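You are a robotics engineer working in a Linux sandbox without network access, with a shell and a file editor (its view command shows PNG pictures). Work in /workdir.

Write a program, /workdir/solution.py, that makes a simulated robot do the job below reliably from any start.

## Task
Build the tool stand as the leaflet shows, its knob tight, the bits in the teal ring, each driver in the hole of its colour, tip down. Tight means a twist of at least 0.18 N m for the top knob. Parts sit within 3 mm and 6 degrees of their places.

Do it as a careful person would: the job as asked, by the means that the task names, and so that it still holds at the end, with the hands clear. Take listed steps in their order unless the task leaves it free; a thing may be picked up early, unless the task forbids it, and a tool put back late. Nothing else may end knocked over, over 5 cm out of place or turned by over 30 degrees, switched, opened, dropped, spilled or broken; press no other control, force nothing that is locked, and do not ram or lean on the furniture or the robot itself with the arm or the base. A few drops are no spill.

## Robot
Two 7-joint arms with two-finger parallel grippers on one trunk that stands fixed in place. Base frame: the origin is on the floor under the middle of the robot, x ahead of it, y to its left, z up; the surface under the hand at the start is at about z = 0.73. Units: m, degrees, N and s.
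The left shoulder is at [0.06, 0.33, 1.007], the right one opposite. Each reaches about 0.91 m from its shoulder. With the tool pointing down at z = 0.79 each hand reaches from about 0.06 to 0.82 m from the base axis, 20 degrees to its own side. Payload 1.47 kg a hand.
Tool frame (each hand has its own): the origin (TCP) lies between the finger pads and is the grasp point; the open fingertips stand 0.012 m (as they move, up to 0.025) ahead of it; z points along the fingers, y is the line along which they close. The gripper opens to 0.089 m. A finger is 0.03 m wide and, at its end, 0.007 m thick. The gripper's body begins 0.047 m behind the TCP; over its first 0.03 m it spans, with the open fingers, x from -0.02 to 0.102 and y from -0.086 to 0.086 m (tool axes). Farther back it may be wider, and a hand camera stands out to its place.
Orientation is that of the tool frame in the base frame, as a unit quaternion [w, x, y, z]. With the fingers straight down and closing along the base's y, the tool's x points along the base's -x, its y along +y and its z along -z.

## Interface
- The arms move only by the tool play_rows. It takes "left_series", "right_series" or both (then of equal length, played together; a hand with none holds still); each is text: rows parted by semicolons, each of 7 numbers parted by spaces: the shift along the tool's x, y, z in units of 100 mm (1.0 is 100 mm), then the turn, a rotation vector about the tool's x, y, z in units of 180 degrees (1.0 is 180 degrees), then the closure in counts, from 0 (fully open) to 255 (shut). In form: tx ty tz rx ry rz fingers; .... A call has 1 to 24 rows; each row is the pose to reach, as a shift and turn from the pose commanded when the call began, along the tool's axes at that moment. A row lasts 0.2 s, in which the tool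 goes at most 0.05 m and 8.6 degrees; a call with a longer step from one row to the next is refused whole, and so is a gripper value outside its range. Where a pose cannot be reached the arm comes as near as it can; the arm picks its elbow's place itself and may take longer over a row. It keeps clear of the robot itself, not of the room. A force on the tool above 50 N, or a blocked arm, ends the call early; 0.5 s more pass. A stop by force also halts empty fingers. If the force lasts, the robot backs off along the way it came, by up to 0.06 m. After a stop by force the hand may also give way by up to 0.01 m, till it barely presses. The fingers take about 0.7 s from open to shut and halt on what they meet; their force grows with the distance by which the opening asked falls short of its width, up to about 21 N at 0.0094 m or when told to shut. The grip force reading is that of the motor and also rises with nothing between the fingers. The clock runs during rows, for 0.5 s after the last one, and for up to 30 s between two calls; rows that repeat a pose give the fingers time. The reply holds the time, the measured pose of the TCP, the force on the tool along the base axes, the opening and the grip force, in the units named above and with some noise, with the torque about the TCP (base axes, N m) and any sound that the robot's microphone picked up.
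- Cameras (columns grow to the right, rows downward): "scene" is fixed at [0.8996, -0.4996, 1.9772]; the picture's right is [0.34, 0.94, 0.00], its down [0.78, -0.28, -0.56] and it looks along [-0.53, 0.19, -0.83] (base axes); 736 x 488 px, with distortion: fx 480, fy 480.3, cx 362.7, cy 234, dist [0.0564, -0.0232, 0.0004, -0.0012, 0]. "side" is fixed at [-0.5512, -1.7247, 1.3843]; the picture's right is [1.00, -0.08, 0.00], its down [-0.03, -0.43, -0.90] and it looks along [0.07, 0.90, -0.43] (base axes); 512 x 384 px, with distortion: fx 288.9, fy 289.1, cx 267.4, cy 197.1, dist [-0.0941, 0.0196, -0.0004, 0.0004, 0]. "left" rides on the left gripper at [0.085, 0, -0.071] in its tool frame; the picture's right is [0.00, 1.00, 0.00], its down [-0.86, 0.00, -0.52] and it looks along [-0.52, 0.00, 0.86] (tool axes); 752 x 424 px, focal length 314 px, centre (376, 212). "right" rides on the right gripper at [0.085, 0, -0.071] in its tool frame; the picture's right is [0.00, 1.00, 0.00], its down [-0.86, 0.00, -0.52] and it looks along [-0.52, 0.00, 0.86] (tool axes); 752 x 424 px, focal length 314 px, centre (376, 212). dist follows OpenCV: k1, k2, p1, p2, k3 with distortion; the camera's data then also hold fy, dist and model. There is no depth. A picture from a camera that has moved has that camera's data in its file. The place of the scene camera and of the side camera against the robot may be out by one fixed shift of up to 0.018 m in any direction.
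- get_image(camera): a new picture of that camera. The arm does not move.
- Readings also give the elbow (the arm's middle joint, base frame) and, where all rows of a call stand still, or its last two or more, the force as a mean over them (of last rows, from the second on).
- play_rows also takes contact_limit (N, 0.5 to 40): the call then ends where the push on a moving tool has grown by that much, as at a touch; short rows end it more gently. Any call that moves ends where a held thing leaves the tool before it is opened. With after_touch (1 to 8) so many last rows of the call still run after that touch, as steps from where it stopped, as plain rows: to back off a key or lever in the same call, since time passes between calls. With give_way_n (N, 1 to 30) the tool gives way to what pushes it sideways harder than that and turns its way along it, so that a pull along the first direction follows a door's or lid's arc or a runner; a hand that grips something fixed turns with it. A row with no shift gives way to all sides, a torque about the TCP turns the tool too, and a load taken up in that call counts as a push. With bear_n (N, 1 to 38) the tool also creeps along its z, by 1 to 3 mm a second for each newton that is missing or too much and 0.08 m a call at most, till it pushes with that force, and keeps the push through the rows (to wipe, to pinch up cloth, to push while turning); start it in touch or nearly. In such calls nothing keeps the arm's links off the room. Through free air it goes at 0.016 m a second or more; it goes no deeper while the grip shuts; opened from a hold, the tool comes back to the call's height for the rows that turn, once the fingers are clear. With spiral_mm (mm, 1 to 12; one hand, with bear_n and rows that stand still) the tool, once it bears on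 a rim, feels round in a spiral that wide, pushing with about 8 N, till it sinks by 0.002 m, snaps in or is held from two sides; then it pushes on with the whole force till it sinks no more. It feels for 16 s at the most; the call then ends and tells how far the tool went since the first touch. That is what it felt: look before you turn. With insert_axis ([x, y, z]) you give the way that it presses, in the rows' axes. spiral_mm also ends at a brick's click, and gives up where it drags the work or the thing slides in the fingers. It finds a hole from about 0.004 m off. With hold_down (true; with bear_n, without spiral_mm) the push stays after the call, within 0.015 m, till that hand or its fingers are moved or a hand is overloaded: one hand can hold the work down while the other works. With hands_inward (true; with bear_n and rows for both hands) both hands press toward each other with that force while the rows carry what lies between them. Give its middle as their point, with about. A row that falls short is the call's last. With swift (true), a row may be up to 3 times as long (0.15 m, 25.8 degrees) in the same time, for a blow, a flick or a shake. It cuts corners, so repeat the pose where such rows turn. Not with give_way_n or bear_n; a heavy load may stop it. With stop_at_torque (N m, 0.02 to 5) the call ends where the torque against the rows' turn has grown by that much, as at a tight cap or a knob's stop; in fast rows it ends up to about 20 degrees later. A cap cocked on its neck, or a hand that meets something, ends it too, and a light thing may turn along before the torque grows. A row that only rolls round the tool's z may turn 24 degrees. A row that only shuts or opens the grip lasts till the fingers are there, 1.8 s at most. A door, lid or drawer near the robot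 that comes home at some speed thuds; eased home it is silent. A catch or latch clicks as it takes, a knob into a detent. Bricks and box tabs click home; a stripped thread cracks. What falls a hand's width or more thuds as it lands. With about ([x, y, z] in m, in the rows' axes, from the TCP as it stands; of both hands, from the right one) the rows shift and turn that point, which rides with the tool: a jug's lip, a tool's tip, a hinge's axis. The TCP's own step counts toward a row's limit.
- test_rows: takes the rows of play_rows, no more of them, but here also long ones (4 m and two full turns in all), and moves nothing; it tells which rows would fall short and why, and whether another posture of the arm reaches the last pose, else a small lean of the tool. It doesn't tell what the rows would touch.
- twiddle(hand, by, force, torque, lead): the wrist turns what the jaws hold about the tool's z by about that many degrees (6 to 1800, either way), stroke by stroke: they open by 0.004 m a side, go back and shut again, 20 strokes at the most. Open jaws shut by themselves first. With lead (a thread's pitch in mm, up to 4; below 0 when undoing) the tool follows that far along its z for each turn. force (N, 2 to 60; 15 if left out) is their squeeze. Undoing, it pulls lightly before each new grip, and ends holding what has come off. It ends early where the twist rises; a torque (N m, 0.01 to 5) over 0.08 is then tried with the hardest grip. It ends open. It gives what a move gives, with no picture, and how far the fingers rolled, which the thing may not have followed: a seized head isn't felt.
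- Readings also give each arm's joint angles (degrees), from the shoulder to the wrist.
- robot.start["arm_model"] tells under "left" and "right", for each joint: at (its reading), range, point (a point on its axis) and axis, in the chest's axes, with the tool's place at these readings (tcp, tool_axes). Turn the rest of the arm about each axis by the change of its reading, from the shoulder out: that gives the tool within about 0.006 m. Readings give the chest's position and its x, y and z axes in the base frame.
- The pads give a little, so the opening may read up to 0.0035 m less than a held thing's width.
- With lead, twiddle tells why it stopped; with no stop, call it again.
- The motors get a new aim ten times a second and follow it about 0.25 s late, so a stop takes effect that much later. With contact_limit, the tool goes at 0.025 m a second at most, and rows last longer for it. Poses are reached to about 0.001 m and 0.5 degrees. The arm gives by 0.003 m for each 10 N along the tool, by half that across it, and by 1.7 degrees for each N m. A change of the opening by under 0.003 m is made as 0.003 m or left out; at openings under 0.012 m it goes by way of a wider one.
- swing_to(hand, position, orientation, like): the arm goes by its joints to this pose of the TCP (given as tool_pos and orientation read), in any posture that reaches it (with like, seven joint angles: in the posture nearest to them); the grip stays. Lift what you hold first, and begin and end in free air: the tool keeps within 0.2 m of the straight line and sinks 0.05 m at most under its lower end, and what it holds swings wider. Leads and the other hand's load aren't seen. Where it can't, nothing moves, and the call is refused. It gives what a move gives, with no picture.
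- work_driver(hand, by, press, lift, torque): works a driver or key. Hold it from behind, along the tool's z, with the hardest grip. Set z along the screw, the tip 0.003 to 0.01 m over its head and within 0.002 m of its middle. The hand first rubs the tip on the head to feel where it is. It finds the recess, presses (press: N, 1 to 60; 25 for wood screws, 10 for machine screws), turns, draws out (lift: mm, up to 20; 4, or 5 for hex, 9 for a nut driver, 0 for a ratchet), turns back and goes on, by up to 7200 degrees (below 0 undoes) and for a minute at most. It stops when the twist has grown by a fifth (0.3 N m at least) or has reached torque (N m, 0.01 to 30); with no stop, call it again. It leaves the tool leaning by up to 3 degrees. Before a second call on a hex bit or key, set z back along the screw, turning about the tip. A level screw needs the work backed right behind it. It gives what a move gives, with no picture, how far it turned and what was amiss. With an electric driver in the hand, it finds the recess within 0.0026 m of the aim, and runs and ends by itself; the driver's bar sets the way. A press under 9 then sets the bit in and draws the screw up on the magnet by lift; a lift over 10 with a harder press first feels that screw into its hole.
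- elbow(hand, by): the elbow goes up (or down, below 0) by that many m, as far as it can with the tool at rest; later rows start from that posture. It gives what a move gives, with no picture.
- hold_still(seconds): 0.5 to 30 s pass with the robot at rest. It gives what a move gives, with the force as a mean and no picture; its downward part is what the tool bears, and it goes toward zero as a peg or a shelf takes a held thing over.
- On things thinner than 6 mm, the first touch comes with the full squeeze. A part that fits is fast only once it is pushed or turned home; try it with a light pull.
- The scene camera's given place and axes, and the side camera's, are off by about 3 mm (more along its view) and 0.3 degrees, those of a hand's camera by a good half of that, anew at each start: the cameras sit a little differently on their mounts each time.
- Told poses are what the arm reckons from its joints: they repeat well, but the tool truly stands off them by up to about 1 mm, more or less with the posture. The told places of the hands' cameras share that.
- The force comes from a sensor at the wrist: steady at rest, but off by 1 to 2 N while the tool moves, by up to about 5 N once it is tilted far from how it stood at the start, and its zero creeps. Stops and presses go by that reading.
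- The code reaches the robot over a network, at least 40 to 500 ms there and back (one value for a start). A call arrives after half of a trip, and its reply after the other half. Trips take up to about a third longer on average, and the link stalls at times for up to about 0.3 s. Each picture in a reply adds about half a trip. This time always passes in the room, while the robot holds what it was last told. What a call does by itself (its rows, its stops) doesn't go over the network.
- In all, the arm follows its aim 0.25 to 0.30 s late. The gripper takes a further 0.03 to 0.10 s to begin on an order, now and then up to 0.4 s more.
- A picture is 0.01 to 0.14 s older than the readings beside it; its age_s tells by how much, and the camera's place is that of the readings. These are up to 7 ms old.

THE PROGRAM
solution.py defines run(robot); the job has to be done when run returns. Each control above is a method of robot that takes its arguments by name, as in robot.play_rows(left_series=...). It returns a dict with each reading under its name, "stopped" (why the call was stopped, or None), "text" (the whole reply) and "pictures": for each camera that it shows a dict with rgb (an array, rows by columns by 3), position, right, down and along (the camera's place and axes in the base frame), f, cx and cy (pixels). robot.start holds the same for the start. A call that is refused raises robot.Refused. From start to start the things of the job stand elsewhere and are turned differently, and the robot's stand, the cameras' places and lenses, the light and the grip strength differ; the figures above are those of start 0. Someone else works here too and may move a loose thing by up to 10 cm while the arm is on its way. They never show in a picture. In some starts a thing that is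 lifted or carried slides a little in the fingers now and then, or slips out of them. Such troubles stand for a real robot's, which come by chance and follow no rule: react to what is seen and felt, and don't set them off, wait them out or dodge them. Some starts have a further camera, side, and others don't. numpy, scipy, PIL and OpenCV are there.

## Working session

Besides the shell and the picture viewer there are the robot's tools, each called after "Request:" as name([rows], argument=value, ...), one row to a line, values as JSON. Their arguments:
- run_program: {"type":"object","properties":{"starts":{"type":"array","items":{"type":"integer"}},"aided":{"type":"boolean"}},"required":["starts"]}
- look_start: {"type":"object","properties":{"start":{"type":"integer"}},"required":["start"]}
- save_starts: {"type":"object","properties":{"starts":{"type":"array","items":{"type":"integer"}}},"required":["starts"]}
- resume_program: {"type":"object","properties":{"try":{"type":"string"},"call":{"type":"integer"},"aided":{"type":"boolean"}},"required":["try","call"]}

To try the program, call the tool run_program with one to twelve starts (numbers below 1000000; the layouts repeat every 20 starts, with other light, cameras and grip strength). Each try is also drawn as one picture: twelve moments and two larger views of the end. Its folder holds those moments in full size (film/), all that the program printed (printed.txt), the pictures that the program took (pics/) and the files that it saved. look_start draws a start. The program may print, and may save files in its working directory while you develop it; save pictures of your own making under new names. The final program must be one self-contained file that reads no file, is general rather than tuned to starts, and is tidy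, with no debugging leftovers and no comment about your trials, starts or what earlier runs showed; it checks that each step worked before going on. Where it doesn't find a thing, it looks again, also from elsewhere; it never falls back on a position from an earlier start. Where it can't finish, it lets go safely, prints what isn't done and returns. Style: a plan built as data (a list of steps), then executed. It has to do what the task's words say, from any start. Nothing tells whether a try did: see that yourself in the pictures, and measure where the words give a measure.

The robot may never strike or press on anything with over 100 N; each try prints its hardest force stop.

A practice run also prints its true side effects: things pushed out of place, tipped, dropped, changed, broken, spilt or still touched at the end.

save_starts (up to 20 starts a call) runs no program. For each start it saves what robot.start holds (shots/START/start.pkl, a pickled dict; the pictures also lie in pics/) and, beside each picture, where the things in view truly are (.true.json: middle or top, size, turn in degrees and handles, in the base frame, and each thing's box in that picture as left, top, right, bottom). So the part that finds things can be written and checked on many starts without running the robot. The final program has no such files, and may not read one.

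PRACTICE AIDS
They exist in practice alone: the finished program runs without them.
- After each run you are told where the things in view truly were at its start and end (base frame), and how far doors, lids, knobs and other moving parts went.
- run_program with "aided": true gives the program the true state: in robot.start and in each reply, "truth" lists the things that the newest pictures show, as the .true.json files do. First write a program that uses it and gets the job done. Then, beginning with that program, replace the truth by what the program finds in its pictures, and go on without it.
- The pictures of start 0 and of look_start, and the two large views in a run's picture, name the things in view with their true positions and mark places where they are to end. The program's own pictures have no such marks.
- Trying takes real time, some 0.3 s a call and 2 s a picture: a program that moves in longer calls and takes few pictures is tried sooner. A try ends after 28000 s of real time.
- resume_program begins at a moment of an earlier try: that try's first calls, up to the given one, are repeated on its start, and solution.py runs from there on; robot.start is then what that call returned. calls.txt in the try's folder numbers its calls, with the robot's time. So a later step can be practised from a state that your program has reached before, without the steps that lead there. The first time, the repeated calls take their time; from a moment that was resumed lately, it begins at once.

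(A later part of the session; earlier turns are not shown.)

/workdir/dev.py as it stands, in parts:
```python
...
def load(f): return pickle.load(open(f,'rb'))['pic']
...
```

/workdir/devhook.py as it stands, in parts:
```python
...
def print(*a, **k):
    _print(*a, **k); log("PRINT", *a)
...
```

```bash
cd /workdir && cat src/g_skills.py
```

```text
# ---------------------------------------------------------------- choosing how to hold a part

@dataclass(frozen=True)
class Seat:
    """Where a part belongs: a place (mm) on a host, and how far above it the part begins to go in."""
    host: str
    place: tuple
    depth: float

    def pose(self, bench):
        return bench.parts[self.host].pose @ shift(*np.array(self.place) * MM)


def grasp(kind, about, grip):
    """The tool's pose on a part, in the part's frame."""
    on_axis = tool_at((0, 0, grip.height * MM), about, grip.tilt)
    return on_axis @ shift(-grip.offset * MM, 0, grip.depth * MM - fingertip(kind.width * MM))


def hold_of(kind, about, grip):
    """The part's pose in the tool's frame; a round part is taken to be turned as suits the tool."""
    return inverse(grasp(kind, about if kind.keyed else 0, grip))


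def gape(kind):
    """The opening with which the fingers come down on a part."""
    return (kind.width + (18 if kind.stout is None else 8)) * MM


def let_go_width(kind):
    return (kind.width + 8) * MM


def swept(kind, opening):
    return np.r_[hand_points(kind.width * MM), hand_points(opening)]


def ways_to_seat(bench, arm, kind, hold, seat, relief):
    """The costs and turns at which a part so held can go into its seat, the best first."""
    hand, ways = swept(kind, let_go_width(kind)), []
    for about in [0] if kind.keyed else range(0, 360, 10):
        tool = seat.pose(bench) @ turn(Z, about) @ inverse(hold)
        cost = arm.strain(tool) + arm.strain(raised(tool, seat.depth * MM + 0.02))
        if cost < np.inf and lean_of(tool @ DOWN) < 35:
            ways.append((cost + relief.crowding(carry(tool, hand)), about))
    return sorted(way for way in ways if way[0] < np.inf)


def choose_turn(bench, arm, kind, hold, seat, start, relief):
    """The best of the ways to seat a part that the arm can follow from this start, or None."""
    points, tried = np.r_[swept(kind, let_go_width(kind)), carry(hold, kind.shape.points)], []
    for _, about in ways_to_seat(bench, arm, kind, hold, seat, relief):
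        if len(tried) < 6 and all(abs(wrapped(about - other)) > 25 for other in tried):
            tried.append(about)
            tool = seat.pose(bench) @ turn(Z, about) @ inverse(hold)
            over = raised(tool, seat.depth * MM + 0.012)
            poses = [] if start is arm.pose else route(arm, arm.pose, start, arm.wound, relief, points[:0:-50])
            poses += route(arm, start, over, arm.winding(start, arm.wound) if start is arm.pose else arm.winding(start), relief, points)
            if arm.can_follow(poses + between(over, tool)):
                return about
    return None


def ways_to_receive(kind, hold):
    """The costs, turns and grips with which a second hand can take a part so held."""
    hand, ways = swept(kind, gape(kind)), []
    for grip, about in itertools.product(kind.grips, (0, 180)):
        room = min(distance_from_hand(opening, carry(hold @ grasp(kind, about, grip) @ shift(z=-back), hand))
                   for opening in (kind.width * MM, let_go_width(kind)) for back in (0, 0.02))
        if room > 2 * MM:
            ways.append((grip.cost + 4 * MM / room, about, grip))
    return ways


def choose_pick(bench, part, seat):
    """The arm, turn and grip with which a part is best picked up on its way to its seat, or None."""
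    kind, relief, hand = part.kind, bench.relief(part), swept(part.kind, gape(part.kind))
    options, onward = [], {}
    for grip in [*kind.grips, *kind.odd_grips]:
        detour = None
        for about in range(0, 360, 10):
            tool = part.pose @ grasp(kind, about, grip)
            if lean_of(tool @ DOWN) > 48 or abs(tool[2, 1]) > 0.35:
                continue
            room = relief.crowding(carry(tool, hand)) + grip.cost + 10 * abs(tool[2, 1]) + lean_of(tool @ DOWN) / 30
            for arm in bench.arms:
                cost = room + arm.strain(tool) + arm.strain(raised(tool, 0.06)) + 0.5 * bench.resting(arm)
                if cost < np.inf:
                    hold, key = hold_of(kind, about, grip), (arm, grip, about * kind.keyed)
                    if key not in onward:
                        onward[key] = ways_to_seat(bench, arm, kind, hold, seat, relief)
                    detour = detour or (22 if kind.stout and ways_to_receive(kind, hold) else 32)
                    options += [(cost + seating, True, arm, about, grip) for seating, _ in onward[key][:1]]
                    options.append((cost + detour, False, arm, about, grip))
    tried = []
    for cost, direct, arm, about, grip in sorted(options, key=lambda option: option[0]):
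        if len(tried) > 30 or any((direct, arm, grip.tilt) == other[:3] and abs(wrapped(about - other[3])) < 25 for other in tried):
            continue
        tried.append((direct, arm, grip.tilt, about))
        bench.make_way(arm)
        tool = part.pose @ grasp(kind, about, grip)
        log("option", round(cost, 1), direct, arm.side, about, grip)
        if arm.can_follow(route(arm, arm.pose, tool, arm.wound, relief, hand)) and not (
                direct and choose_turn(bench, arm, kind, hold_of(kind, about, grip), seat, tool, relief) is None):
            return arm, about, grip
    return None


# ---------------------------------------------------------------- handling parts

MEETING_PLACE = (0.37, 0.0, 0.96)


def still_holds(arm):
    return arm.opening > 0.5 * arm.load.kind.width * MM


def close_on(arm, part, about, grip):
    """Shuts the fingers; tells whether they hold the part, and if so notes how."""
    kind = part.kind
    arm.grip(0)
    log("gripped", arm.opening, arm.force)
    if not max(0.55 * kind.width, kind.width - 4.5) < arm.opening / MM < kind.width + 2:
        arm.grip(gape(kind))
        return False
    arm.hold = hold_of(kind, about, grip)
    gripped = np.array([0, 0, grip.height * MM])
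    arm.hold[:3, 3] += (carry(inverse(arm.pose) @ part.pose, gripped) - carry(arm.hold, gripped)) * (1, 0, 1)
    part.state, arm.load = "held", part
    return True


def lose(part, text):
    part.state = "lost"
    part.misses.append(part.middle)
    return Mishap(text)


def pick(bench, part, arm, about, grip):
    kind, on_part = part.kind, grasp(part.kind, about, grip)
    tips = carry(part.pose @ on_part, hand_points(gape(kind)))[:, 2].min()
    clear = min(carry(part.pose, kind.shape.points)[:, 2].max() - tips, 0.025)
    bench.travel(arm, raised(part.pose @ on_part, clear + (0.012 if part.state == "racked" else 0.03)), gape(kind), [part])
    picture = bench.look(arm)
    if part.state == "racked":
        bench.track_rack(picture)
    elif part.state == "fallen":
        found = best_rod([Outlines(picture, kind, bench.bodies(part))], [part.pose[:3, 2]], level_round(part.middle, 2.5 * MM))
        log("pregrasp", round(found.support, 2), (found.pose - part.pose)[:3, 3] / MM)
        if found.support > 0.3:
            part.pose[:3, 3] = found.pose[:3, 3]
    elif not bench.track([part], [picture], RESTING[:5] + (2 if kind.keyed else 0.01,), 0.55):
        raise lose(part, f"the {part.name} is not where it was")
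    if kind.keyed:
        turned = best_turn(kind.shape, part.pose, [picture], bench.bodies(part))
        if abs(wrapped(yaw_of(turned) - yaw_of(part.pose))) > 10:
            part.pose = turned
            raise Mishap(f"the {part.name} is turned another way than it seemed")
    target = part.pose @ on_part
    back = unit(Z - target[:3, 1] * target[2, 1])
    grazing = bench.relief(part).shortfall(carry(target, hand_points(gape(kind))), 0) > -1.5 * MM
    poses = between(arm.pose, shift(*(clear + 5 * MM) * back) @ target, stride=4 * MM)
    poses += between(poses[-1], shift(*4 * MM * back) @ target, stride=4 * MM)
    poses += between(poses[-1], raised(target, -1.2 * MM * grazing), stride=(1 if grazing else 4) * MM)
    if arm.follow(poses, contact_limit=5) and np.linalg.norm(arm.pose[:3, 3] - target[:3, 3]) > 2.5 * MM:
        raise lose(part, f"the fingers met something on their way to the {part.name}")
    racked = part.state == "racked"
    if not close_on(arm, part, about, grip):
        raise lose(part, f"the fingers missed the {part.name}")
    part.misses.clear()
    if lean_of(part.pose) > 30:
        draw_out(bench, arm, part)
    arm.move(raised(arm.pose, 0.056 if racked and kind is DRIVER else 0.02), stride=0.01)
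    check_hold(arm, bench.look(arm))


def draw_out(bench, arm, part):
    """Draws a part that was picked up lying from under whatever is above it."""
    relief, start = bench.relief(), raised(arm.pose, 4 * MM)
    load, hand = carry(start @ arm.hold, part.shape.points), carry(start, hand_points(arm.opening))
    for distance, direction in itertools.product(np.arange(0, 0.1, 0.005), range(0, 360, 20)):
        way = np.r_[polar(distance, direction), 0]
        if relief.shortfall(load + way, 0) < 0 and all(relief.shortfall(hand + share * way, 0) < 0 for share in (0.3, 0.6, 1)):
            log("draw out", distance, direction)
            if distance:
                arm.move(start, shift(*way) @ start, stride=4 * MM, contact_limit=5)
            return


def check_hold(arm, picture):
    """Makes sure that the part is still held, and sees how far it has slid; a bit hardly shows between the pads."""
    part = arm.load
    if not still_holds(arm):
        raise Mishap(f"the {part.name} slipped out of the fingers")
    if part.kind is not BIT:
        doubt = (2, 1, 2, 2, 2, 2) if part.kind.keyed else (2, 0.2, 2, 0.3, 3, 0.01)
        found = fit_about(picture.tool @ shift(z=0.015), [Body(part.shape, picture.tool @ arm.hold)], [picture], doubt)
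        if found.support > 0.5:
            arm.hold = inverse(picture.tool) @ found.pose @ picture.tool @ arm.hold


def choose_meeting(bench, giver):
    """The pose in the air at which the other hand can best take over the part, with its turn and grip; or None."""
    kind, taker, options = giver.load.kind, bench.other(giver), []
    for cost, about, grip in ways_to_receive(kind, giver.hold):
        given, taken = inverse(giver.hold), grasp(kind, about, grip)
        down = given[:3, 2] + taken[:3, 2]
        for heading, lean in itertools.product(range(0, 360, 15), (-15, 0, 15)):
            pose = shift(*MEETING_PLACE) @ turn(Z, heading) @ turn(Y, np.degrees(np.arctan2(down[0], -down[2])) + lean)
            pose = pose @ shift(z=-grip.height * MM)
            crossed = sum(arm.sense * (pose @ tool)[1, 2] + 1 for arm, tool in ((giver, given), (taker, taken)))
            strain = giver.strain(pose @ given) + taker.strain(pose @ taken) + taker.strain(pose @ taken @ shift(z=-0.1))
            options.append((cost + strain + 6 * crossed + abs(lean) / 15, pose, about, grip))
    bench.make_way(giver)
    for cost, pose, about, grip in sorted(options, key=lambda option: option[0])[:20]:
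        target = pose @ grasp(kind, about, grip)
        log("meeting", round(cost, 1), pose[:3, 2], about, grip)
        if cost < np.inf and giver.can_follow(bench.way_to(giver, pose @ inverse(giver.hold))) and \
                taker.can_follow(bench.way_to(taker, target @ shift(z=-0.1)) + between(target @ shift(z=-0.1), target)):
            return pose, about, grip
    return None


def hand_over(bench, giver, pose, about, grip):
    """The other hand takes the part by its top, so that it can be put in upright."""
    part, taker = giver.load, bench.other(giver)
    on_part = grasp(part.kind, about, grip)
    bench.travel(giver, pose @ inverse(giver.hold))
    check_hold(giver, bench.look(giver))
    part.pose = giver.pose @ giver.hold
    bench.fly(taker, part.pose @ on_part @ shift(z=-0.1), gape(part.kind))
    pictures = []
    for side in (-0.03, 0.03):
        taker.move(part.pose @ on_part @ shift(y=side, z=-0.05))
        pictures.append(bench.look(taker))
    outlines = [Outlines(picture, part.kind, [Body(finger_shape(giver.opening), giver.pose)]) for picture in pictures]
    steps = np.arange(-3, 3.1, 0.4) * MM
    found = best_rod(outlines, [part.pose[:3, 2]], part.middle + np.stack(np.meshgrid(steps, steps, steps), -1).reshape(-1, 3))
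    log("offered", round(found.support, 2), (found.pose - part.pose)[:3, 3] @ part.pose[:3, :3] / MM)
    if found.support > 0.15:
        part.pose[:3, 3] = found.pose[:3, 3]
    target = part.pose @ on_part
    taker.move(target @ shift(z=-0.03))
    met = taker.move(target, stride=3 * MM, contact_limit=6) and np.linalg.norm(taker.pose[:3, 3] - target[:3, 3]) > 3 * MM
    if met or not close_on(taker, part, about, grip):
        taker.move(taker.pose @ shift(z=-0.1))
        raise Mishap(f"the {part.name} could not be handed over")
    giver.load = None
    giver.grip(let_go_width(part.kind))
    giver.move(giver.pose @ shift(z=-0.015), stride=5 * MM)
    giver.move(giver.pose @ shift(z=-0.08))
    check_hold(taker, bench.look(taker))


def let_go(arm, state):
    part = arm.load
    part.pose, part.state, arm.load = arm.pose @ arm.hold, state, None
    arm.grip(let_go_width(part.kind))
    arm.move(raised(arm.pose, 0.045), stride=0.01)


def put_down(bench, arm):
    """Sets the held part on the open mat: standing if it can, else lying; a keyed part turned as on the post."""
    part, relief = arm.load, bench.relief()
    tilt = np.degrees(np.arctan2(-arm.hold[0, 2], -arm.hold[2, 2])) * -1
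    if part.kind is DRIVER or abs(tilt) > 40:
        tilt = np.clip(tilt - np.copysign(90, tilt), -50, 50)
    rim = max(part.kind.radius, part.kind.height / 2) * MM + 0.025
    places = grid(bench.post, *((low + rim, high - rim) for low, high in MAT), 0.02)
    worth = np.minimum(relief.room(places), rim + 0.07) - 0.1 * np.linalg.norm(places - arm.shoulder + 0.3 * X * -1, axis=1)
    points, options = arm.outline(let_go_width(part.kind)), []
    for place, heading in itertools.product(places[np.argsort(-worth)[:6]], range(0, 360, 15)):
        tool = tool_at((0, 0, 0), heading, tilt)
        middle = carry(tool @ arm.hold, (0, 0, part.kind.height / 2 * MM))
        tool[:3, 3] = place - (*middle[:2], carry(tool, points)[:, 2].min() - 0.5 * MM)
        askew = abs(wrapped(yaw_of(tool @ arm.hold) - yaw_of(bench.base.pose))) * part.kind.keyed
        options.append((arm.strain(tool) + relief.crowding(carry(tool, points)) + askew / 15, tool))
    bench.make_way(arm)
    for cost, tool in sorted(options, key=lambda option: option[0])[:12]:
        if cost < np.inf and arm.can_follow(bench.way_to(arm, tool)):
            bench.fly(arm, raised(tool, 0.015))
            arm.move(raised(tool, -3 * MM), stride=2 * MM, contact_limit=4)
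            return let_go(arm, "lost")
    raise Mishap(f"there is no room to put the {part.name} down")


def take(bench, part, seat):
    """Gets the part into a hand that can seat it; returns that arm and the turn at which it does."""
    for _ in range(6):
        arm = next((arm for arm in bench.arms if arm.load is part), None)
        if arm is None:
            if part.pose is None or part.state == "lost":
                find_again(bench, part)
            choice = choose_pick(bench, part, seat)
            if choice is None:
                raise lose(part, f"there is no room to grip the {part.name}")
            arm = choice[0]
            if seat.host == "base":
                bench.measure_stand(arm)
            pick(bench, part, *choice)
        about = choose_turn(bench, arm, part.kind, arm.hold, seat, arm.pose, bench.relief())
        if about is not None:
            return arm, about
        meeting = choose_meeting(bench, arm)
        if meeting is None:
            put_down(bench, arm)
        else:
            hand_over(bench, arm, *meeting)
    raise Mishap(f"no grip on the {part.name} suits its seat")


def bring(bench, part, seat):
    """Carries the part to just above its seat and looks at both; returns the arm and the tool's pose once it is in."""
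    arm, about = take(bench, part, seat)
    bench.travel(arm, raised(seat.pose(bench) @ turn(Z, about) @ inverse(arm.hold), seat.depth * MM + 0.012))
    picture = bench.look(arm)
    check_hold(arm, picture)
    if part.kind not in (WELL_DISC, COLOUR_DISC, BIT_RING):
        bench.track_stand([picture])
    if part.kind.stout:
        bench.track([bench.parts[seat.host]], [picture], (0.5, 0.5, 0.3, 0.05, 0.05, 1))
    return arm, seat.pose(bench) @ turn(Z, about) @ inverse(arm.hold)


def gap_over(arm, seated):
    return (arm.pose[2, 3] - seated[2, 3]) / MM


def lower(arm, seated, depth):
    """Lowers the held part until it bears; returns how far (mm) it stays above its seat."""
    poses = between(arm.pose, raised(seated, (depth + 3) * MM), stride=3 * MM)
    poses += between(poses[-1], raised(seated, 3 * MM), stride=(1.5 if depth < 20 else 3) * MM)
    poses += between(poses[-1], raised(seated, -4 * MM), stride=1 * MM)
    stop = arm.follow(poses, contact_limit=5)
    log("lower", bool(stop), (arm.pose[:3, 3] - seated[:3, 3]) / MM, arm.force, arm.torque)
    return gap_over(arm, seated)


def lower_on(arm, seated):
    """A bump on the way stops a part that is free to go on, so it is lowered again as long as it sinks."""
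    gap, before = gap_over(arm, seated), np.inf
    while 1.5 < gap < before - 0.7 and still_holds(arm):
        arm.move(raised(arm.pose, -(gap + 4) * MM), stride=(1 if gap < 10 else 2) * MM, contact_limit=6)
        gap, before = gap_over(arm, seated), gap
        log("lower on", (arm.pose[:3, 3] - seated[:3, 3]) / MM, arm.force, arm.torque)
    return gap


def feel_in(arm, seated, width):
    """Feels round for the opening with the held part and lowers it; returns how far (mm) it stays above its seat."""
    arm.follow([arm.pose] * 2, bear_n=8, spiral_mm=width, insert_axis=(-arm.pose[2, :3]).tolist())
    log("spiral", (arm.pose[:3, 3] - seated[:3, 3]) / MM, arm.force, arm.torque)
    return lower_on(arm, seated)


def check_placed(bench, arm, part, seat):
    part.pose = seat.pose(bench)
    picture = bench.look(arm)
    bench.track_stand([picture])
    bench.track([part], [picture], (1, 1, 2, 0.1, 0.1, 2) if part.kind.keyed else (1, 1, 2, 2, 2, 0.01))
    if not part.kind.keyed:
        part.pose = seat.pose(bench)


def insert(bench, part, seat):
    arm, seated = bring(bench, part, seat)
    lower(arm, seated, seat.depth)
    gap = lower_on(arm, seated)
    if gap > 2.5 and still_holds(arm):
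        gap = feel_in(arm, seated, 2 if part.kind is DRIVER else 3.5)
    if gap > 2.5 or not still_holds(arm):
        arm.move(raised(arm.pose, max(seat.depth - gap + 8, 5) * MM), stride=5 * MM)
        raise Mishap(f"the {part.name} did not go home")
    let_go(arm, "placed")
    check_placed(bench, arm, part, seat)
```

```bash
cd /workdir && cat src/h_plan.py devhook.py build.py v/inject.py v/x.py lg.sh fl.sh dev.py; ls v runs
```

```text
# ---------------------------------------------------------------- the steps

def survey(bench, step):
    if bench.base.pose is None or bench.rack.pose is None:
        find_fixtures(bench)
    find_loose(bench, [bench.parts[name] for name in LOOSE_PARTS])


def fit_part(bench, step):
    insert(bench, bench.parts[step.part], step.seat)


def screw_on(bench, step):
    part = bench.parts[step.part]
    arm, seated = bring(bench, part, step.seat)
    lower(arm, seated, step.seat.depth)
    for _ in range(5):
        reply = arm.read(bench.robot.twiddle(hand=arm.side, by=1800, force=15, torque=KNOB_TORQUE, lead=1.0))
        log("TW", (arm.pose[:3, 3] - seated[:3, 3]) / MM, arm.torque)
        if "torque asked" in (reply["stopped"] or ""):
            break
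    let_go(arm, "placed")
    check_placed(bench, arm, part, step.seat)


def read_hole_colours(bench, step):
    disc = bench.parts["colour disc"]
    rings = [carry(disc.pose, np.c_[polar(8.1, np.arange(0, 360, 15)) + hole, np.full(24, 6)] * MM) for hole in DRIVER_HOLES]
    place = disc.pose[:3, 3]
    bench.hole_colours = bench.read_colours([lambda picture, ring=ring: ring for ring in rings],
                                            bench.views_of(place, 0.12, bench.nearest_arms(place)))


def read_driver_colours(bench, step):
    drivers = [part for part in bench.parts.values() if part.kind is DRIVER]

    def handle(driver, picture):
        axis = carry(driver.pose, np.outer(np.arange(62, 108, 2), Z) * MM)
        return axis + 4.6 * MM * unit((picture.eye - axis) * (1, 1, 0))

    def pictures():
        place = np.mean([driver.pose[:3, 3] for driver in drivers], 0) + 0.08 * Z
        for picture in bench.views_of(place - 0.05 * X, 0.12, bench.nearest_arms(place), (15, 50, 100)):
            bench.track_rack(picture)
            yield picture

    names = bench.read_colours([lambda picture, driver=driver: handle(driver, picture) for driver in drivers], pictures())
    for driver, name in zip(drivers, names):
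        driver.colour = name


def note_bench(bench, step):
    record_bench(bench, step.part)


def fit_driver(bench, step):
    colour = bench.hole_colours[step.part]
    insert(bench, next(part for part in bench.parts.values() if part.colour == colour), step.seat)


# ---------------------------------------------------------------- the plan

KNOB_TORQUE = 0.26
TRIES = 8


@dataclass(frozen=True)
class Step:
    text: str
    action: callable
    part: object = None
    seat: Seat = None


def on_post(height):
    return Seat("base", (0, 0, BASE_TOP + height), STUD_TOP - BASE_TOP - height)


PLAN = [
    Step("find the parts", survey),
    Step("put the well disc on the post", fit_part, "well disc", on_post(0)),
    Step("put the spacer tube on the post", fit_part, "spacer tube", on_post(28)),
    Step("put the colour disc on the post", fit_part, "colour disc", on_post(58)),
    Step("read the colours of the holes", read_hole_colours),
    Step("put the teal ring on the post", fit_part, "teal ring", on_post(80)),
    Step("screw the knob tight", screw_on, "knob", Seat("teal ring", (0, 0, 22), 8)),
    Step("note how the bench looks before the bits", note_bench, BIT),
    *[Step(f"put bit {6 - k} in the teal ring", fit_part, f"bit {6 - k}", Seat("teal ring", (*BIT_HOLES[hole], BIT_SEAT), 6))
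      for k, hole in enumerate((1, 0, 2, 5, 3, 4))],
    Step("read the colours of the drivers", read_driver_colours),
    Step("note how the bench looks before the drivers", note_bench, DRIVER),
    *[Step(f"put the matching driver in hole {hole + 1}", fit_driver, hole, Seat("colour disc", (*DRIVER_HOLES[hole], DRIVER_SEAT), 60))
      for hole in (1, 2, 0, 3, 7, 4, 6, 5)],
]


def recover(bench):
    """Notes what has left a hand, and takes empty hands up from the work."""
    for arm in bench.arms:
        if arm.load is not None and not still_holds(arm):
            part, arm.load = arm.load, None
            part.pose, part.state = arm.pose @ arm.hold, "lost"
        if arm.load is None and not bench.resting(arm):
            arm.move(raised(arm.pose, 0.04), stride=0.01)


def attempt(bench, step):
    log("==", step.text)
    log(dump(bench))
    for _ in range(TRIES):
        try:
            step.action(bench, step)
            return True
        except Mishap as mishap:
            print(f"{step.text}: {mishap}")
            recover(bench)
    return False


def run(robot):
    bench = Bench(robot)
    for step in PLAN:
        if not attempt(bench, step):
            print("not done:", step.text)
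            break
    for arm in bench.arms:
        bench.rest(arm)


# ================= development hook
import os as _os, pickle as _pk, time as _time, traceback as _tb
SC = np.array([1e3] * 3 + [57.3] * 3)
np.set_printoptions(suppress=True, precision=2, linewidth=200)
_f = open("log.txt", "w")
def log(*a):
    if a != (None,): _print(*a, file=_f, flush=True)
_NAMES = {"teal ring": "bit ring", "knob": "top knob"}
class _Rec:
    def __init__(s, r):
        s.r, s.start, s.Refused, s.n, s.last, s.move = r, r.start, r.Refused, globals().get("OFFSET", 0), r.start, globals().get("OFFSET", 0)
        if "left" not in r.start.get("pictures", {}):
            s.start = dict(r.start, pictures={c: r.get_image(camera=c)["pictures"][c] for c in ("left", "right")}); s.n += 2
    def __getattr__(s, name):
        def call(**kw):
            s.n += 1
            try: rep = getattr(s.r, name)(**kw)
            except s.Refused as e:
                log(f"   #{s.n} REFUSED {name} {str(e)[:200]}"); raise
            if name == "get_image":
                c = kw["camera"]
                p = dict(rep["pictures"][c]); p["rgb"] = cv2.imencode(".png", p["rgb"])[1]
                a = _B[0].arms[c == "right"]
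                _pk.dump({"pic": p, "opening": s.last.get(c + "_opening"), "mount": a.mount, "side": c,
                          "truth": rep.get("truth"), "world": {b.name: (b.pose, b.state) for b in _B[0].parts.values()},
                          "colours": {b.name: b.colour for b in _B[0].parts.values()}, "hold": a.hold, "load": a.load and a.load.name}, open(f"p{s.n:03d}.pkl", "wb"))
                extra = ""
                if a.load is not None and rep.get("truth"):
                    T = a.pose @ a.hold; mid = carry(T, (0, 0, a.load.kind.height / 2 * MM))
                    word = _NAMES.get(a.load.name, {"bit": "spare bit", "dri": "driver"}.get(a.load.name[:3], a.load.name))
                    ts = [t for t in rep["truth"] if word in t["name"]]
                    if ts:
                        t = min(ts, key=lambda t: np.linalg.norm(t["centre"] - mid)); d = (t["centre"] - mid) @ a.pose[:3, :3] / MM
                        extra = f"TRUE-held(tool) {d.round(1)} tilt {t['tilt']} mine {lean_of(T):.0f} dyaw {wrapped(t['yaw'] + 90 - yaw_of(T)):.0f}"
                for q in _B[0].in_state("lost", "fallen"):
                    if q.kind.stout and rep.get("truth"):
                        known = [b.middle for b in _B[0].bodies(q)]
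                        for t in rep["truth"]:
                            if ("spare" if q.kind is BIT else "driver") in t["name"] and min(np.linalg.norm(k - t["centre"]) for k in known) > 0.006:
                                extra += f" TRUE {t['centre']} tilt {t['tilt']}"
                log(f"   #{s.n} pic {c}", extra)
            elif name != "test_rows":
                s.last, s.move = rep, s.n
                h = kw.get("hand") or ("left" if "left_series" in kw else "right")
                extra = [l for l in rep["text"].split("\n") if not l.startswith(("time", "left_", "right_", "chest", "stopped")) and "joints allow" not in l]
                rows = kw.get(h + "_series", "").count(";") + 1
                stop = (rep["stopped"] or "").replace("the force on the tool changed by as much as was asked", "CONTACT").split("; the commanded")[0]
                log(f"   #{s.n} t{rep['time']:.0f} {name[:4]}{rows} {h[0]} {rep[h+'_tool_pos']} o{rep[h+'_opening']} F{rep[h+'_wrist_force']} J{[round(j) for j in rep[h+'_joint angles']]}", stop, *extra)
            else:
                if "fall short" in rep["text"]: log(f"   #{s.n} test", rep["text"][:200])
            return rep
        return call
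_B = []
def dump(bench):
    d = {"arms": [({k: v for k, v in vars(a).items() if k in ("mount", "closure", "bias", "hold")}, a.load and a.load.name, None) for a in bench.arms],
         "more": {b.name: {k: v for k, v in vars(b).items() if k not in ("shape", "kind")} for b in bench.parts.values()},
         "holes": bench.hole_colours, "dir": _os.getcwd(),
         "record": bench.record and ([(a.side, p) for a, p in bench.record.views], {k: (p.source, p.number) for k, p in bench.record.pictures.items()}, {q.name: p for q, p in bench.record.poses.items()})}
    _pk.dump(d, open(f"s{bench.robot.move:03d}.pkl", "wb")); log(f"   state s{bench.robot.move:03d}")
def restore(bench, f):
    d = _pk.load(open("/workdir/runs/" + f, "rb"))
    for n, v in d["more"].items():
        vars(getattr(bench, n) if n in ("base", "rack") else bench.parts[n]).update(v)
    for a, (v, load, seen) in zip(bench.arms, d["arms"]):
        vars(a).update(v); a.load = load and bench.parts[load]
        a.read(bench.robot.start)
    bench.hole_colours = d["holes"]
    if d.get("record"):
        v, pics, poses = d["record"]; P = {}
        for k, (src, n) in pics.items():
            src = src or f.split("/")[0]
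            e = _pk.load(open(f"/workdir/runs/{src}/p{n:03d}.pkl", "rb"))
            P[k] = Picture(dict(e["pic"], rgb=cv2.imdecode(e["pic"]["rgb"], 1)), e["mount"], e["opening"]); P[k].source, P[k].number = src, n
        bench.record = Record([(bench.arms[a == "right"], p) for a, p in v], P, {bench.parts[n]: p for n, p in poses.items()})
_look = Arm.look
def _look2(s):
    p = _look(s); p.number, p.source = s.robot.n, None
    return p
Arm.look = _look2
_init = Bench.__init__
def _init2(s, r):
    _init(s, r); _B.append(s)
    if globals().get("STATE"): restore(s, STATE)
Bench.__init__ = _init2
_run = run
_print = print
def print(*a, **k):
    _print(*a, **k); log("PRINT", *a)
def run(robot):
    t = _time.time(); c = _time.process_time()
    try:
        _run(_Rec(robot))
    except Exception:
        log(_tb.format_exc()); _print(_tb.format_exc()[-600:])
    log("real", round(_time.time() - t), "cpu", round(_time.process_time() - c))
import glob,sys,re
s=''.join(open(f).read() for f in sorted(glob.glob('/workdir/src/[a-z]_*.py')))
if 'final' in sys.argv:
    s=''.join(l for l in s.splitlines(True) if not l.strip().startswith('log('))
else:
    s+=open('/workdir/devhook.py').read()
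    for a in sys.argv[1:]: s+='\n'+open(a).read()
open('/workdir/solution.py','w').write(s); compile(s,'solution.py','exec')
# fault injection: each listed part is let fall once on its first carry
_rng=np.random.default_rng(globals().get('SEED',1)); _done=set(); _fly=Bench.fly
def _fly2(s, arm, end, opening=None, near=()):
    p=arm.load
    if p is None or p.name in _done or not any(p.name.startswith(w) for w in DROPS) or _rng.uniform()>globals().get('RATE',1):
        if p is not None: _done.add(p.name)
        return _fly(s, arm, end, opening, near)
    _done.add(p.name)
    poses=s.way_to(arm,end); k=min(21,int(len(poses)*_rng.uniform(*globals().get('SPAN',(0.1,0.8)))))
    rows=arm.rows(poses[:k+2]); key=list(rows)[0]; c=int(255*(1-(p.kind.width+14)/88.8))
    rr=[r if i<k else r.rsplit(' ',1)[0]+f' {c}' for i,r in enumerate(rows[key].split(';'))]
    arm.read(s.robot.play_rows(**{key:';'.join(rr)})); arm.grip(0)
    log("DROP",p.name,((poses[k]@arm.hold)[:3,3]-s.post)/MM)
    raise Mishap("dropped on purpose")
Bench.fly=_fly2
_att=attempt
def attempt(bench, step):
    if not _att(bench, step):
        _print("FAILED", step.text)
        for a in bench.arms:
            if a.load: a.load=None; a.grip(0.05)
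        for q in bench.in_state("lost","held"): q.state="gone"
    return True
def _run(robot):
    b=Bench(robot); L,R=b.arms
    find_fixtures(b)
    b.rest(L)
    for a,(h) in enumerate((-90,-180,-270,-30)):
        T=tool_at((0.40,-0.08,0.93),h,0)
        R.set_opening(0.044); b.fly(R,T)
        for dz in (0.0,):
            V=shift(0.40,0.14,1.03)@turn(X,90+20)@turn(Z,90)
            V=tool_at((0.40,0.10,1.03+dz),-90,-0)
            V=shift(0.40,0.12,1.06)@turn(Z,-90)@turn(Y,-50)@DOWN
            if a==0: L.swing(V)
            L.look(); log("R", R.pose.tolist())
#!/bin/bash
# lg.sh RUN START from to : compact log
awk -v a="$2" -v b="$3" '$0~a{p=1} p{print} p&&b!=""&&$0~b{exit}' runs/$1/log.txt | sed 's/np.float64//g; s/ F\[/ F[/; s/stopped in //; s/(right hand)//; s/(left hand)//' | cut -c1-${W:-150}
#!/bin/bash
# finder log
awk '/ pic /{ if (match($0,/TRUE \[.*/)) t=substr($0,RSTART); if (match($0,/TRUE-held.*mine [0-9]*/)) print "     " substr($1,1,6), substr($0,RSTART,RLENGTH); next } /^CHANGES/{print substr($0,1,16), t; t=""; next} /^(==|DROP|suspect|found|PRINT|option|meeting|gripped|draw|lower|spiral|push|pregrasp|offered|real)/{print}' runs/$1/log.txt | sed 's/np.float64//g; s/Grip(//; s/, cost=.*//; s/PRINT put[^:]*:/!!/; s/TRUE-held(tool)/held/; s/^\(lower[^]]*\]\).*/\1/; s/^\(gripped [0-9.]*\).*/\1/; s/  */ /g' | awk -v a="$2" -v b="$3" '$0~a{p=1} p{print} p&&b!=""&&$0~b{exit}' | cut -c1-${W:-170}
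import glob, cv2, numpy as np, pickle
from mont import mont
exec(''.join(open(f).read() for f in sorted(glob.glob('src/[a-z]_*.py'))))
def load(f): return pickle.load(open(f,'rb'))['pic']
def draw(pic,items,k=3,pad=15,gain=1.5,box=None):
    im=(255*(np.clip(pic.rgb[...,::-1],0,255)/255)**(1/gain)).astype(np.uint8)
    U=[pic.trace(pic.edges_of(s,p),p)[0] for s,p in items]; U=np.concatenate(U) if U else np.zeros((0,2))
    if box is None:
        lo=np.maximum(U.min(0)-pad,0).astype(int); hi=(U.max(0)+pad).astype(int)
    else: lo,hi=np.array(box[:2]),np.array(box[2:])
    im=cv2.resize(im[lo[1]:hi[1],lo[0]:hi[0]],None,fx=k,fy=k,interpolation=cv2.INTER_CUBIC)
    for u in U: cv2.circle(im,tuple((((u-lo+0.5)*k-0.5)*16).astype(int).tolist()),14,(0,0,255),-1,cv2.LINE_AA,4)
    return im[::-1,::-1].copy()
np.set_printoptions(suppress=True, precision=2, linewidth=200)
SC=np.array([1e3]*3+[57.3]*3)
def log(*a): print(*a)
def rp(run,n,start='*'):
    d=pickle.load(open(glob.glob(f'runs/{run:03d}_start{start}/p{n:03d}.pkl')[0],'rb'))
    pic=Picture(dict(d['pic'],rgb=cv2.imdecode(d['pic']['rgb'],1)),d['mount'],d['opening'])
    b=d['world']['base'][0]
    pic.balance((0.5,0) if b is None else b[:3,3])
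    return pic,d
def full(pic,items=(),k=1,gain=1.3): return draw(pic,items,k=k,gain=gain,box=(0,0,752,424))
runs:
002_start3
003_start3
004_start3
005_start3
006_start0
007_start0
008_start0
009_start0
010_start0
011_start0
012_start0
012_start1
012_start2
012_start4
013_start1
014_start1
015_start1
016_start5
017_start6
018_start10
018_start11
018_start12
018_start13
018_start14
018_start7
018_start8
018_start9
019_start7

v:
a.png
b.png
drop.py
f1.py
f2.py
held.py
inject.py
k1.py
k2.py
k3.py
k4.py
m1.py
s1.py
s2.py
s3.py
s4.py
slide.py
src_ctx3_a
src_ctx4_a
src_ctx5_a
t_views.py
tilts.py
x.py
```

View /workdir/start0/pics/000_scene.png

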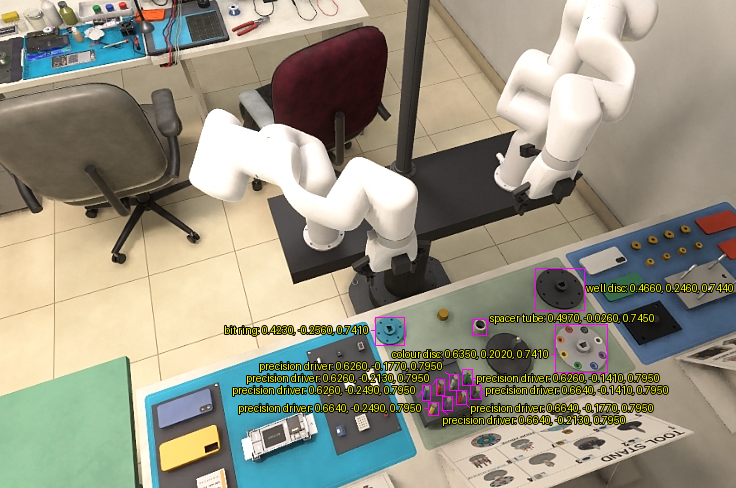

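```bash
cd /workdir && ls runs/018_start7 | head -30; ls runs/018_start7 | wc -l; cat v/s1.py | head -40; cat v/t_views.py; cat v/drop.py; ls shots | head -50; tail -3 runs/018_start7/log.txt; nproc; free -g
```

```text
calls.txt
film
film.png
log.txt
p006.pkl
p008.pkl
p010.pkl
p012.pkl
p016.pkl
p020.pkl
p022.pkl
p024.pkl
p028.pkl
p031.pkl
p037.pkl
p046.pkl
p048.pkl
p050.pkl
p054.pkl
p057.pkl
p064.pkl
p068.pkl
p070.pkl
p072.pkl
p076.pkl
p079.pkl
p086.pkl
p088.pkl
p093.pkl
p095.pkl
139
import sys; sys.path.insert(0,'/workdir')
exec(open('dev.py').read())
def world(d,skip=None):
    B=[]
    for n,(p,s) in d['world'].items():
        k={'base':BASE,'rack':RACK,**LOOSE_PARTS}.get(n) or (BIT if n[0]=='b' else DRIVER)
        if p is not None and n!=skip and s in ("fixed","loose","racked","placed"): B.append(Part(k.shape,p,n,k,s))
    return B
if __name__=='__main__':
    ims=[]
    for n in map(int,sys.argv[3:]):
        pic,d=rp(int(sys.argv[1]),n); B=world(d); part=new_part('bit',BIT); c=np.array(eval(sys.argv[2]))
        S=Streaks(pic,B,part,c); u=pic.project(c).astype(int); box=(max(u[0]-110,0),max(u[1]-90,0),u[0]+110,u[1]+90)
        ims.append(draw(pic,[],k=2,box=box))
        im=np.dstack([S.strength*255,S.strength*255,np.where(S.faces>0,S.strength*255,90)]).astype(np.uint8)[box[1]:box[3],box[0]:box[2]]
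        ims.append(cv2.resize(im,None,fx=2,fy=2)[::-1,::-1])
    mont(ims,4,'v/a.png')
import sys,time; sys.path.insert(0,'/workdir')
exec(open('dev.py').read())
class R:
    start=pickle.load(open('shots/1/start.pkl','rb'))
def mk(f):
    b=Bench(R); d=pickle.load(open(f,'rb'))
    for n,v in d['more'].items(): vars(b.parts[n]).update(v)
    return b
if __name__=='__main__':
    b=mk('runs/012_start1/s100.pkl'); b.visit=lambda v:{}
    for k in (BIT,DRIVER):
        t=time.time(); record_bench(b,k); print(time.time()-t)
        for a,p in b.record.views: print(a.side,((p[:3,3]-b.post)/MM).round(),((carry(p,CAMERA_MOUNT[:3,3])-b.post)/MM).round(),round(heading_of(p)),round(lean_of(p@DOWN)),round(a.strain(p),1))
STATE='012_start1/s100.pkl'; OFFSET=100
_rng=np.random.default_rng(1)
def drop_test(bench, step):
    part = bench.parts[step.part] if isinstance(step.part,str) else bench.parts[f"driver {step.part+1}"]
    arm = take(bench, part, step.seat)
    end = raised(seated_pose(bench, arm, step.seat), step.seat.depth * MM + 0.012)
    points = np.r_[hand_points(arm.opening), carry(arm.hold, surface_points(arm.load.shape))]
    poses = route(arm, arm.pose, end, arm.wound, bench.relief(), points)
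    k = int(len(poses)*_rng.uniform(0.15,0.75))
    rows = arm.rows(poses[:k+2][:24]); key=list(rows)[0]; rr=rows[key].split(';')
    rr=[r if i<k else r.rsplit(' ',1)[0]+' 190' for i,r in enumerate(rr)]
    arm.read(bench.robot.play_rows(**{key:';'.join(rr)})); arm.closure=190
    place=(poses[k] @ arm.hold)[:3,3].copy(); log("DROP", part.name, (place-bench.post)/MM); place[2]=TABLE
    part.state, arm.load = "lost", None
    arm.move(raised(arm.pose,0.05))
    for picture in bench.views_of(place, 0.19, [arm]+[a for a in bench.arms if a is not arm], (25,100)): pass
TRIES=1
_P=[Step(s.text, drop_test, s.part, s.seat) for s in PLAN if s.action is fit_driver or str(s.part).startswith('bit')]
PLAN[:]=_P
_att=attempt
def attempt(bench, step):
    _att(bench, step); return True
0
1
10
11
12
13
14
15
16
17
18
19
2
3
4
5
6
7
8
9
   #411 t913 play17 r [0.3002, -0.42, 1.0391] o0.02 F[0.9, 0.8, -0.4] J[-5, -46, -10, 142, -7, 83, -137] 
   #412 t914 swin1 r [0.3005, -0.4196, 1.04] o0.02 F[0.7, 0.7, -0.4] J[-10, -45, -7, 142, -5, 83, -140] 
real 974 cpu 163
2
               total        used        free      shared  buff/cache   available
Mem:               3           0           3           0           0           3
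Swap:              0           0           0
```

```bash
cd /workdir && cat v/tilts.py; python3 v/tilts.py 018 2>&1 | tail -20; for s in 10 11 12 13 14; do echo "--- $s"; grep -n -E "PRINT|left the|slipp" runs/018_start$s/log.txt | cut -c1-210 | head -8; done; grep -h -o "TRUE \[.*" runs/018_start1*/log.txt | uniq | cut -c1-100 | uniq | head -40
```

```text
import glob,pickle,sys,numpy as np
for dd in sorted(glob.glob(f'runs/{sys.argv[1]}_start*')):
    T={}
    for f in sorted(glob.glob(dd+'/p[0-9]*.pkl'))[-45:]:
        d=pickle.load(open(f,'rb')); post=d['world']['base'][0][:3,3]
        for t in d['truth'] or []:
            v=np.array(t['centre'])-post
            if np.hypot(*v[:2])<0.07:
                if 'spare' in t['name'] and abs(v[2]-.116)<.004: T['b',round(np.degrees(np.arctan2(v[1],v[0]))/60)%6]=t['tilt']
                if 'driver' in t['name'] and abs(v[2]-.083)<.006: T['d',round(np.degrees(np.arctan2(v[1],v[0]))/45)%8]=t['tilt']
    print(dd,[T[k] for k in sorted(T) if k[0]=='b'],[T[k] for k in sorted(T) if k[0]=='d'])
print(d['truth'][0])
runs/018_start10 [17, 17, 13, 12, 0, 16] [3, 2, 2, 2, 3, 3]
runs/018_start11 [0, 0, 0, 13, 0] [0, 3, 4, 1, 2, 1, 0]
runs/018_start12 [0, 0, 0, 0] [2, 2, 3, 2, 2, 0, 0]
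runs/018_start13 [17, 14, 15, 13, 0, 17] [2, 2, 1, 2, 2, 3, 1]
runs/018_start14 [16, 17, 17, 12, 0, 17] [2, 2, 4, 2, 3, 0, 2]
runs/018_start7 [0, 0, 0, 0, 0, 0] [2, 1, 2, 2, 2, 1, 1]
runs/018_start8 [0, 0, 0, 0, 0, 0] [1, 2, 3, 89, 3, 3, 3, 3]
runs/018_start9 [0, 0, 0, 0] [1, 1, 3, 2, 3, 0, 2]
{'name': 'well disc', 'centre': [0.44, -0.041, 0.762], 'size': [0.128, 0.128, 0.028], 'yaw': -91.0, 'tilt': 0, 'foot_top_z': [0.748, 0.776]}
--- 10
100:   #69 t169 play3 l [0.478, 0.2731, 0.7829] o0.0 F[0.0, -0.3, -0.1] J[13, 10, -5, 139, 3, 30, -161] stopped in row 3 (left hand): the held thing left the tool
102:PRINT put the colour disc on the post: the colour disc slipped out of the fingers
180:   #125 t279 play13 l [0.3145, -0.029, 0.8318] o0.0 F[0.0, -0.1, 0.1] J[29, 7, 26, 134, -5, 40, -127] stopped in row 6 (left hand): the held thing left the tool
181:PRINT screw the knob tight: the left arm stopped on its way: stopped in row 6 (left hand): the held thing left the tool; the commanded pose is now the measured one
218:PRINT screw the knob tight: the knob is not where it was
253:PRINT screw the knob tight: the knob is nowhere to be seen
612:PRINT put the matching driver in hole 5: the driver 7 did not go home
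--- 11
208:PRINT screw the knob tight: the knob is nowhere to be seen
239:PRINT screw the knob tight: the knob is nowhere to be seen
270:PRINT screw the knob tight: the knob is nowhere to be seen
381:   #277 t577 play20 l [0.4109, -0.0497, 0.821] o0.0 F[0.2, 0.5, -0.5] J[13, 25, 36, 116, -20, 46, -107] stopped in row 7 (left hand): the held thing left the tool
382:PRINT put bit 3 in the teal ring: the left arm stopped on its way: stopped in row 7 (left hand): the held thing left the tool; the commanded pose is now the measured one
667:   #552 t1104 play3 r [0.3853, -0.1575, 0.7892] o0.0 F[0.3, 0.2, -0.4] J[-41, 4, 68, 150, -7, 29, -147] stopped in row 3 (right hand): the held thing left the tool
669:PRINT put bit 1 in the teal ring: the bit 1 slipped out of the fingers
718:PRINT put bit 1 in the teal ring: there is no room to grip the bit 1
--- 12
102:   #69 t172 play24 l [0.6419, 0.2806, 0.9108] o0.0 F[0.0, -0.4, 0.0] J[11, 25, -7, 94, 3, 62, -111] stopped in row 6 (left hand): the held thing left the tool
103:PRINT put the colour disc on the post: the left arm stopped on its way: stopped in row 6 (left hand): the held thing left the tool; the commanded pose is now the measured one
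280:   #208 t594 play11 r [0.5031, -0.043, 0.8286] o0.0 F[0.6, -0.3, 0.1] J[11, 23, 24, 114, -13, 46, -76] stopped in row 4 (right hand): the held thing left the tool
281:PRINT put bit 4 in the teal ring: the right arm stopped on its way: stopped in row 4 (right hand): the held thing left the tool; the commanded pose is now the measured one
332:PRINT put bit 4 in the teal ring: the fingers missed the bit 4
714:PRINT put the matching driver in hole 4: the driver 8 did not go home
--- 13
135:   #93 t262 play3 r [0.3917, -0.2439, 0.787] o0.0 F[0.1, -0.3, -0.5] J[15, -2, -1, 155, 0, 28, -88] stopped in row 3 (right hand): the held thing left the tool
137:PRINT put the teal ring on the post: the teal ring slipped out of the fingers
175:PRINT screw the knob tight: the fingers met something on their way to the knob
189:PRINT screw the knob tight: the fingers met something on their way to the knob
201:PRINT screw the knob tight: the fingers met something on their way to the knob
500:PRINT put the matching driver in hole 4: the driver 8 did not go home
--- 14
157:PRINT screw the knob tight: there is no room to grip the knob
162:PRINT screw the knob tight: there is no room to grip the knob
167:PRINT screw the knob tight: there is no room to grip the knob
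247:   #181 t368 play11 r [0.4012, -0.1058, 0.8231] o0.0 F[0.3, -0.1, -0.4] J[-16, 4, 50, 141, -5, 37, -90] stopped in row 4 (right hand): the held thing left the tool
248:PRINT put bit 4 in the teal ring: the right arm stopped on its way: stopped in row 4 (right hand): the held thing left the tool; the commanded pose is now the measured one
520:PRINT put the matching driver in hole 4: the driver 8 did not go home
TRUE [0.424, -0.081, 0.736] tilt 90
TRUE [0.271, -0.048, 0.732] tilt 90
TRUE [0.372, 0.329, 0.732] tilt 90
TRUE [0.398, -0.157, 0.748] tilt 0
TRUE [0.491, -0.141, 0.744] tilt 90
TRUE [0.373, 0.318, 0.732] tilt 90
TRUE [0.398, -0.183, 0.748] tilt 0
```

```bash
cd /workdir && python3 -c "
import json,glob
t=json.load(open(glob.glob('shots/7/pics/*scene.true.json')[0]))
t=t if isinstance(t,list) else t.get('things',t)
for x in t[:30]: print(x)
" | cut -c1-230; head -c 1500 runs/018_start11/printed.txt
```

```text
{'name': 'well disc', 'centre': [0.493, 0.115, 0.744], 'size': [0.128, 0.128, 0.028], 'yaw': -174.0, 'tilt': 0, 'foot_top_z': [0.73, 0.758], 'box': [520, 104, 554, 123]}
{'name': 'spacer tube', 'centre': [0.497, 0.265, 0.745], 'size': [0.032, 0.032, 0.03], 'yaw': 112.0, 'tilt': 0, 'foot_top_z': [0.73, 0.76], 'box': [520, 87, 529, 97]}
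{'name': 'colour disc', 'centre': [0.679, 0.131, 0.741], 'size': [0.128, 0.128, 0.022], 'yaw': 177.0, 'tilt': 0, 'foot_top_z': [0.73, 0.752], 'box': [562, 98, 596, 116]}
{'name': 'bit ring', 'centre': [0.456, -0.207, 0.741], 'size': [0.078, 0.078, 0.022], 'yaw': -36.0, 'tilt': 0, 'foot_top_z': [0.73, 0.752], 'box': [550, 154, 573, 169]}
{'name': 'precision driver', 'centre': [0.664, -0.227, 0.795], 'size': [0.012, 0.012, 0.122], 'yaw': -90.0, 'tilt': 1, 'foot_top_z': [0.734, 0.856], 'box': [622, 129, 631, 148]}
{'name': 'precision driver', 'centre': [0.626, -0.263, 0.795], 'size': [0.012, 0.012, 0.122], 'yaw': -90.0, 'tilt': 1, 'foot_top_z': [0.734, 0.856], 'box': [617, 136, 625, 156]}
{'name': 'precision driver', 'centre': [0.664, -0.299, 0.795], 'size': [0.012, 0.012, 0.122], 'yaw': -90.0, 'tilt': 1, 'foot_top_z': [0.734, 0.856], 'box': [631, 140, 641, 160]}
{'name': 'precision driver', 'centre': [0.626, -0.191, 0.795], 'size': [0.012, 0.012, 0.122], 'yaw': -90.0, 'tilt': 1, 'foot_top_z': [0.734, 0.856], 'box': [606, 125, 615, 144]}
{'name': 'precision driver', 'centre': [0.626, -0.299, 0.795], 'size': [0.012, 0.012, 0.122], 'yaw': -90.0, 'tilt': 1, 'foot_top_z': [0.734, 0.856], 'box': [622, 142, 631, 162]}
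{'name': 'precision driver', 'centre': [0.664, -0.263, 0.795], 'size': [0.012, 0.012, 0.122], 'yaw': -90.0, 'tilt': 1, 'foot_top_z': [0.734, 0.856], 'box': [627, 135, 636, 154]}
{'name': 'precision driver', 'centre': [0.626, -0.227, 0.795], 'size': [0.012, 0.012, 0.122], 'yaw': -90.0, 'tilt': 1, 'foot_top_z': [0.734, 0.856], 'box': [611, 130, 620, 150]}
{'name': 'precision driver', 'centre': [0.664, -0.191, 0.795], 'size': [0.012, 0.012, 0.122], 'yaw': -90.0, 'tilt': 1, 'foot_top_z': [0.734, 0.856], 'box': [617, 124, 626, 142]}
{'name': 'spare bit', 'centre': [0.548, -0.182, 0.748], 'size': [0.004, 0.004, 0.028], 'yaw': -90.0, 'tilt': 0, 'foot_top_z': [0.734, 0.762]}
{'name': 'spare bit', 'centre': [0.548, -0.207, 0.748], 'size': [0.004, 0.004, 0.028], 'yaw': -90.0, 'tilt': 0, 'foot_top_z': [0.734, 0.762]}
{'name': 'spare bit', 'centre': [0.548, -0.232, 0.748], 'size': [0.004, 0.004, 0.028], 'yaw': -90.0, 'tilt': 0, 'foot_top_z': [0.734, 0.762]}
{'name': 'spare bit', 'centre': [0.548, -0.257, 0.748], 'size': [0.004, 0.004, 0.028], 'yaw': -90.0, 'tilt': 0, 'foot_top_z': [0.734, 0.762]}
screw the knob tight: the knob is nowhere to be seen
screw the knob tight: the knob is nowhere to be seen
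screw the knob tight: the knob is nowhere to be seen
FAILED screw the knob tight
put bit 3 in the teal ring: the left arm stopped on its way: stopped in row 7 (left hand): the held thing left the tool; the commanded pose is now the measured one
put bit 1 in the teal ring: the bit 1 slipped out of the fingers
put bit 1 in the teal ring: there is no room to grip the bit 1
put bit 1 in the teal ring: there is no room to grip the bit 1
FAILED put bit 1 in the teal ring
put the matching driver in hole 4: the driver 8 did not go home
```

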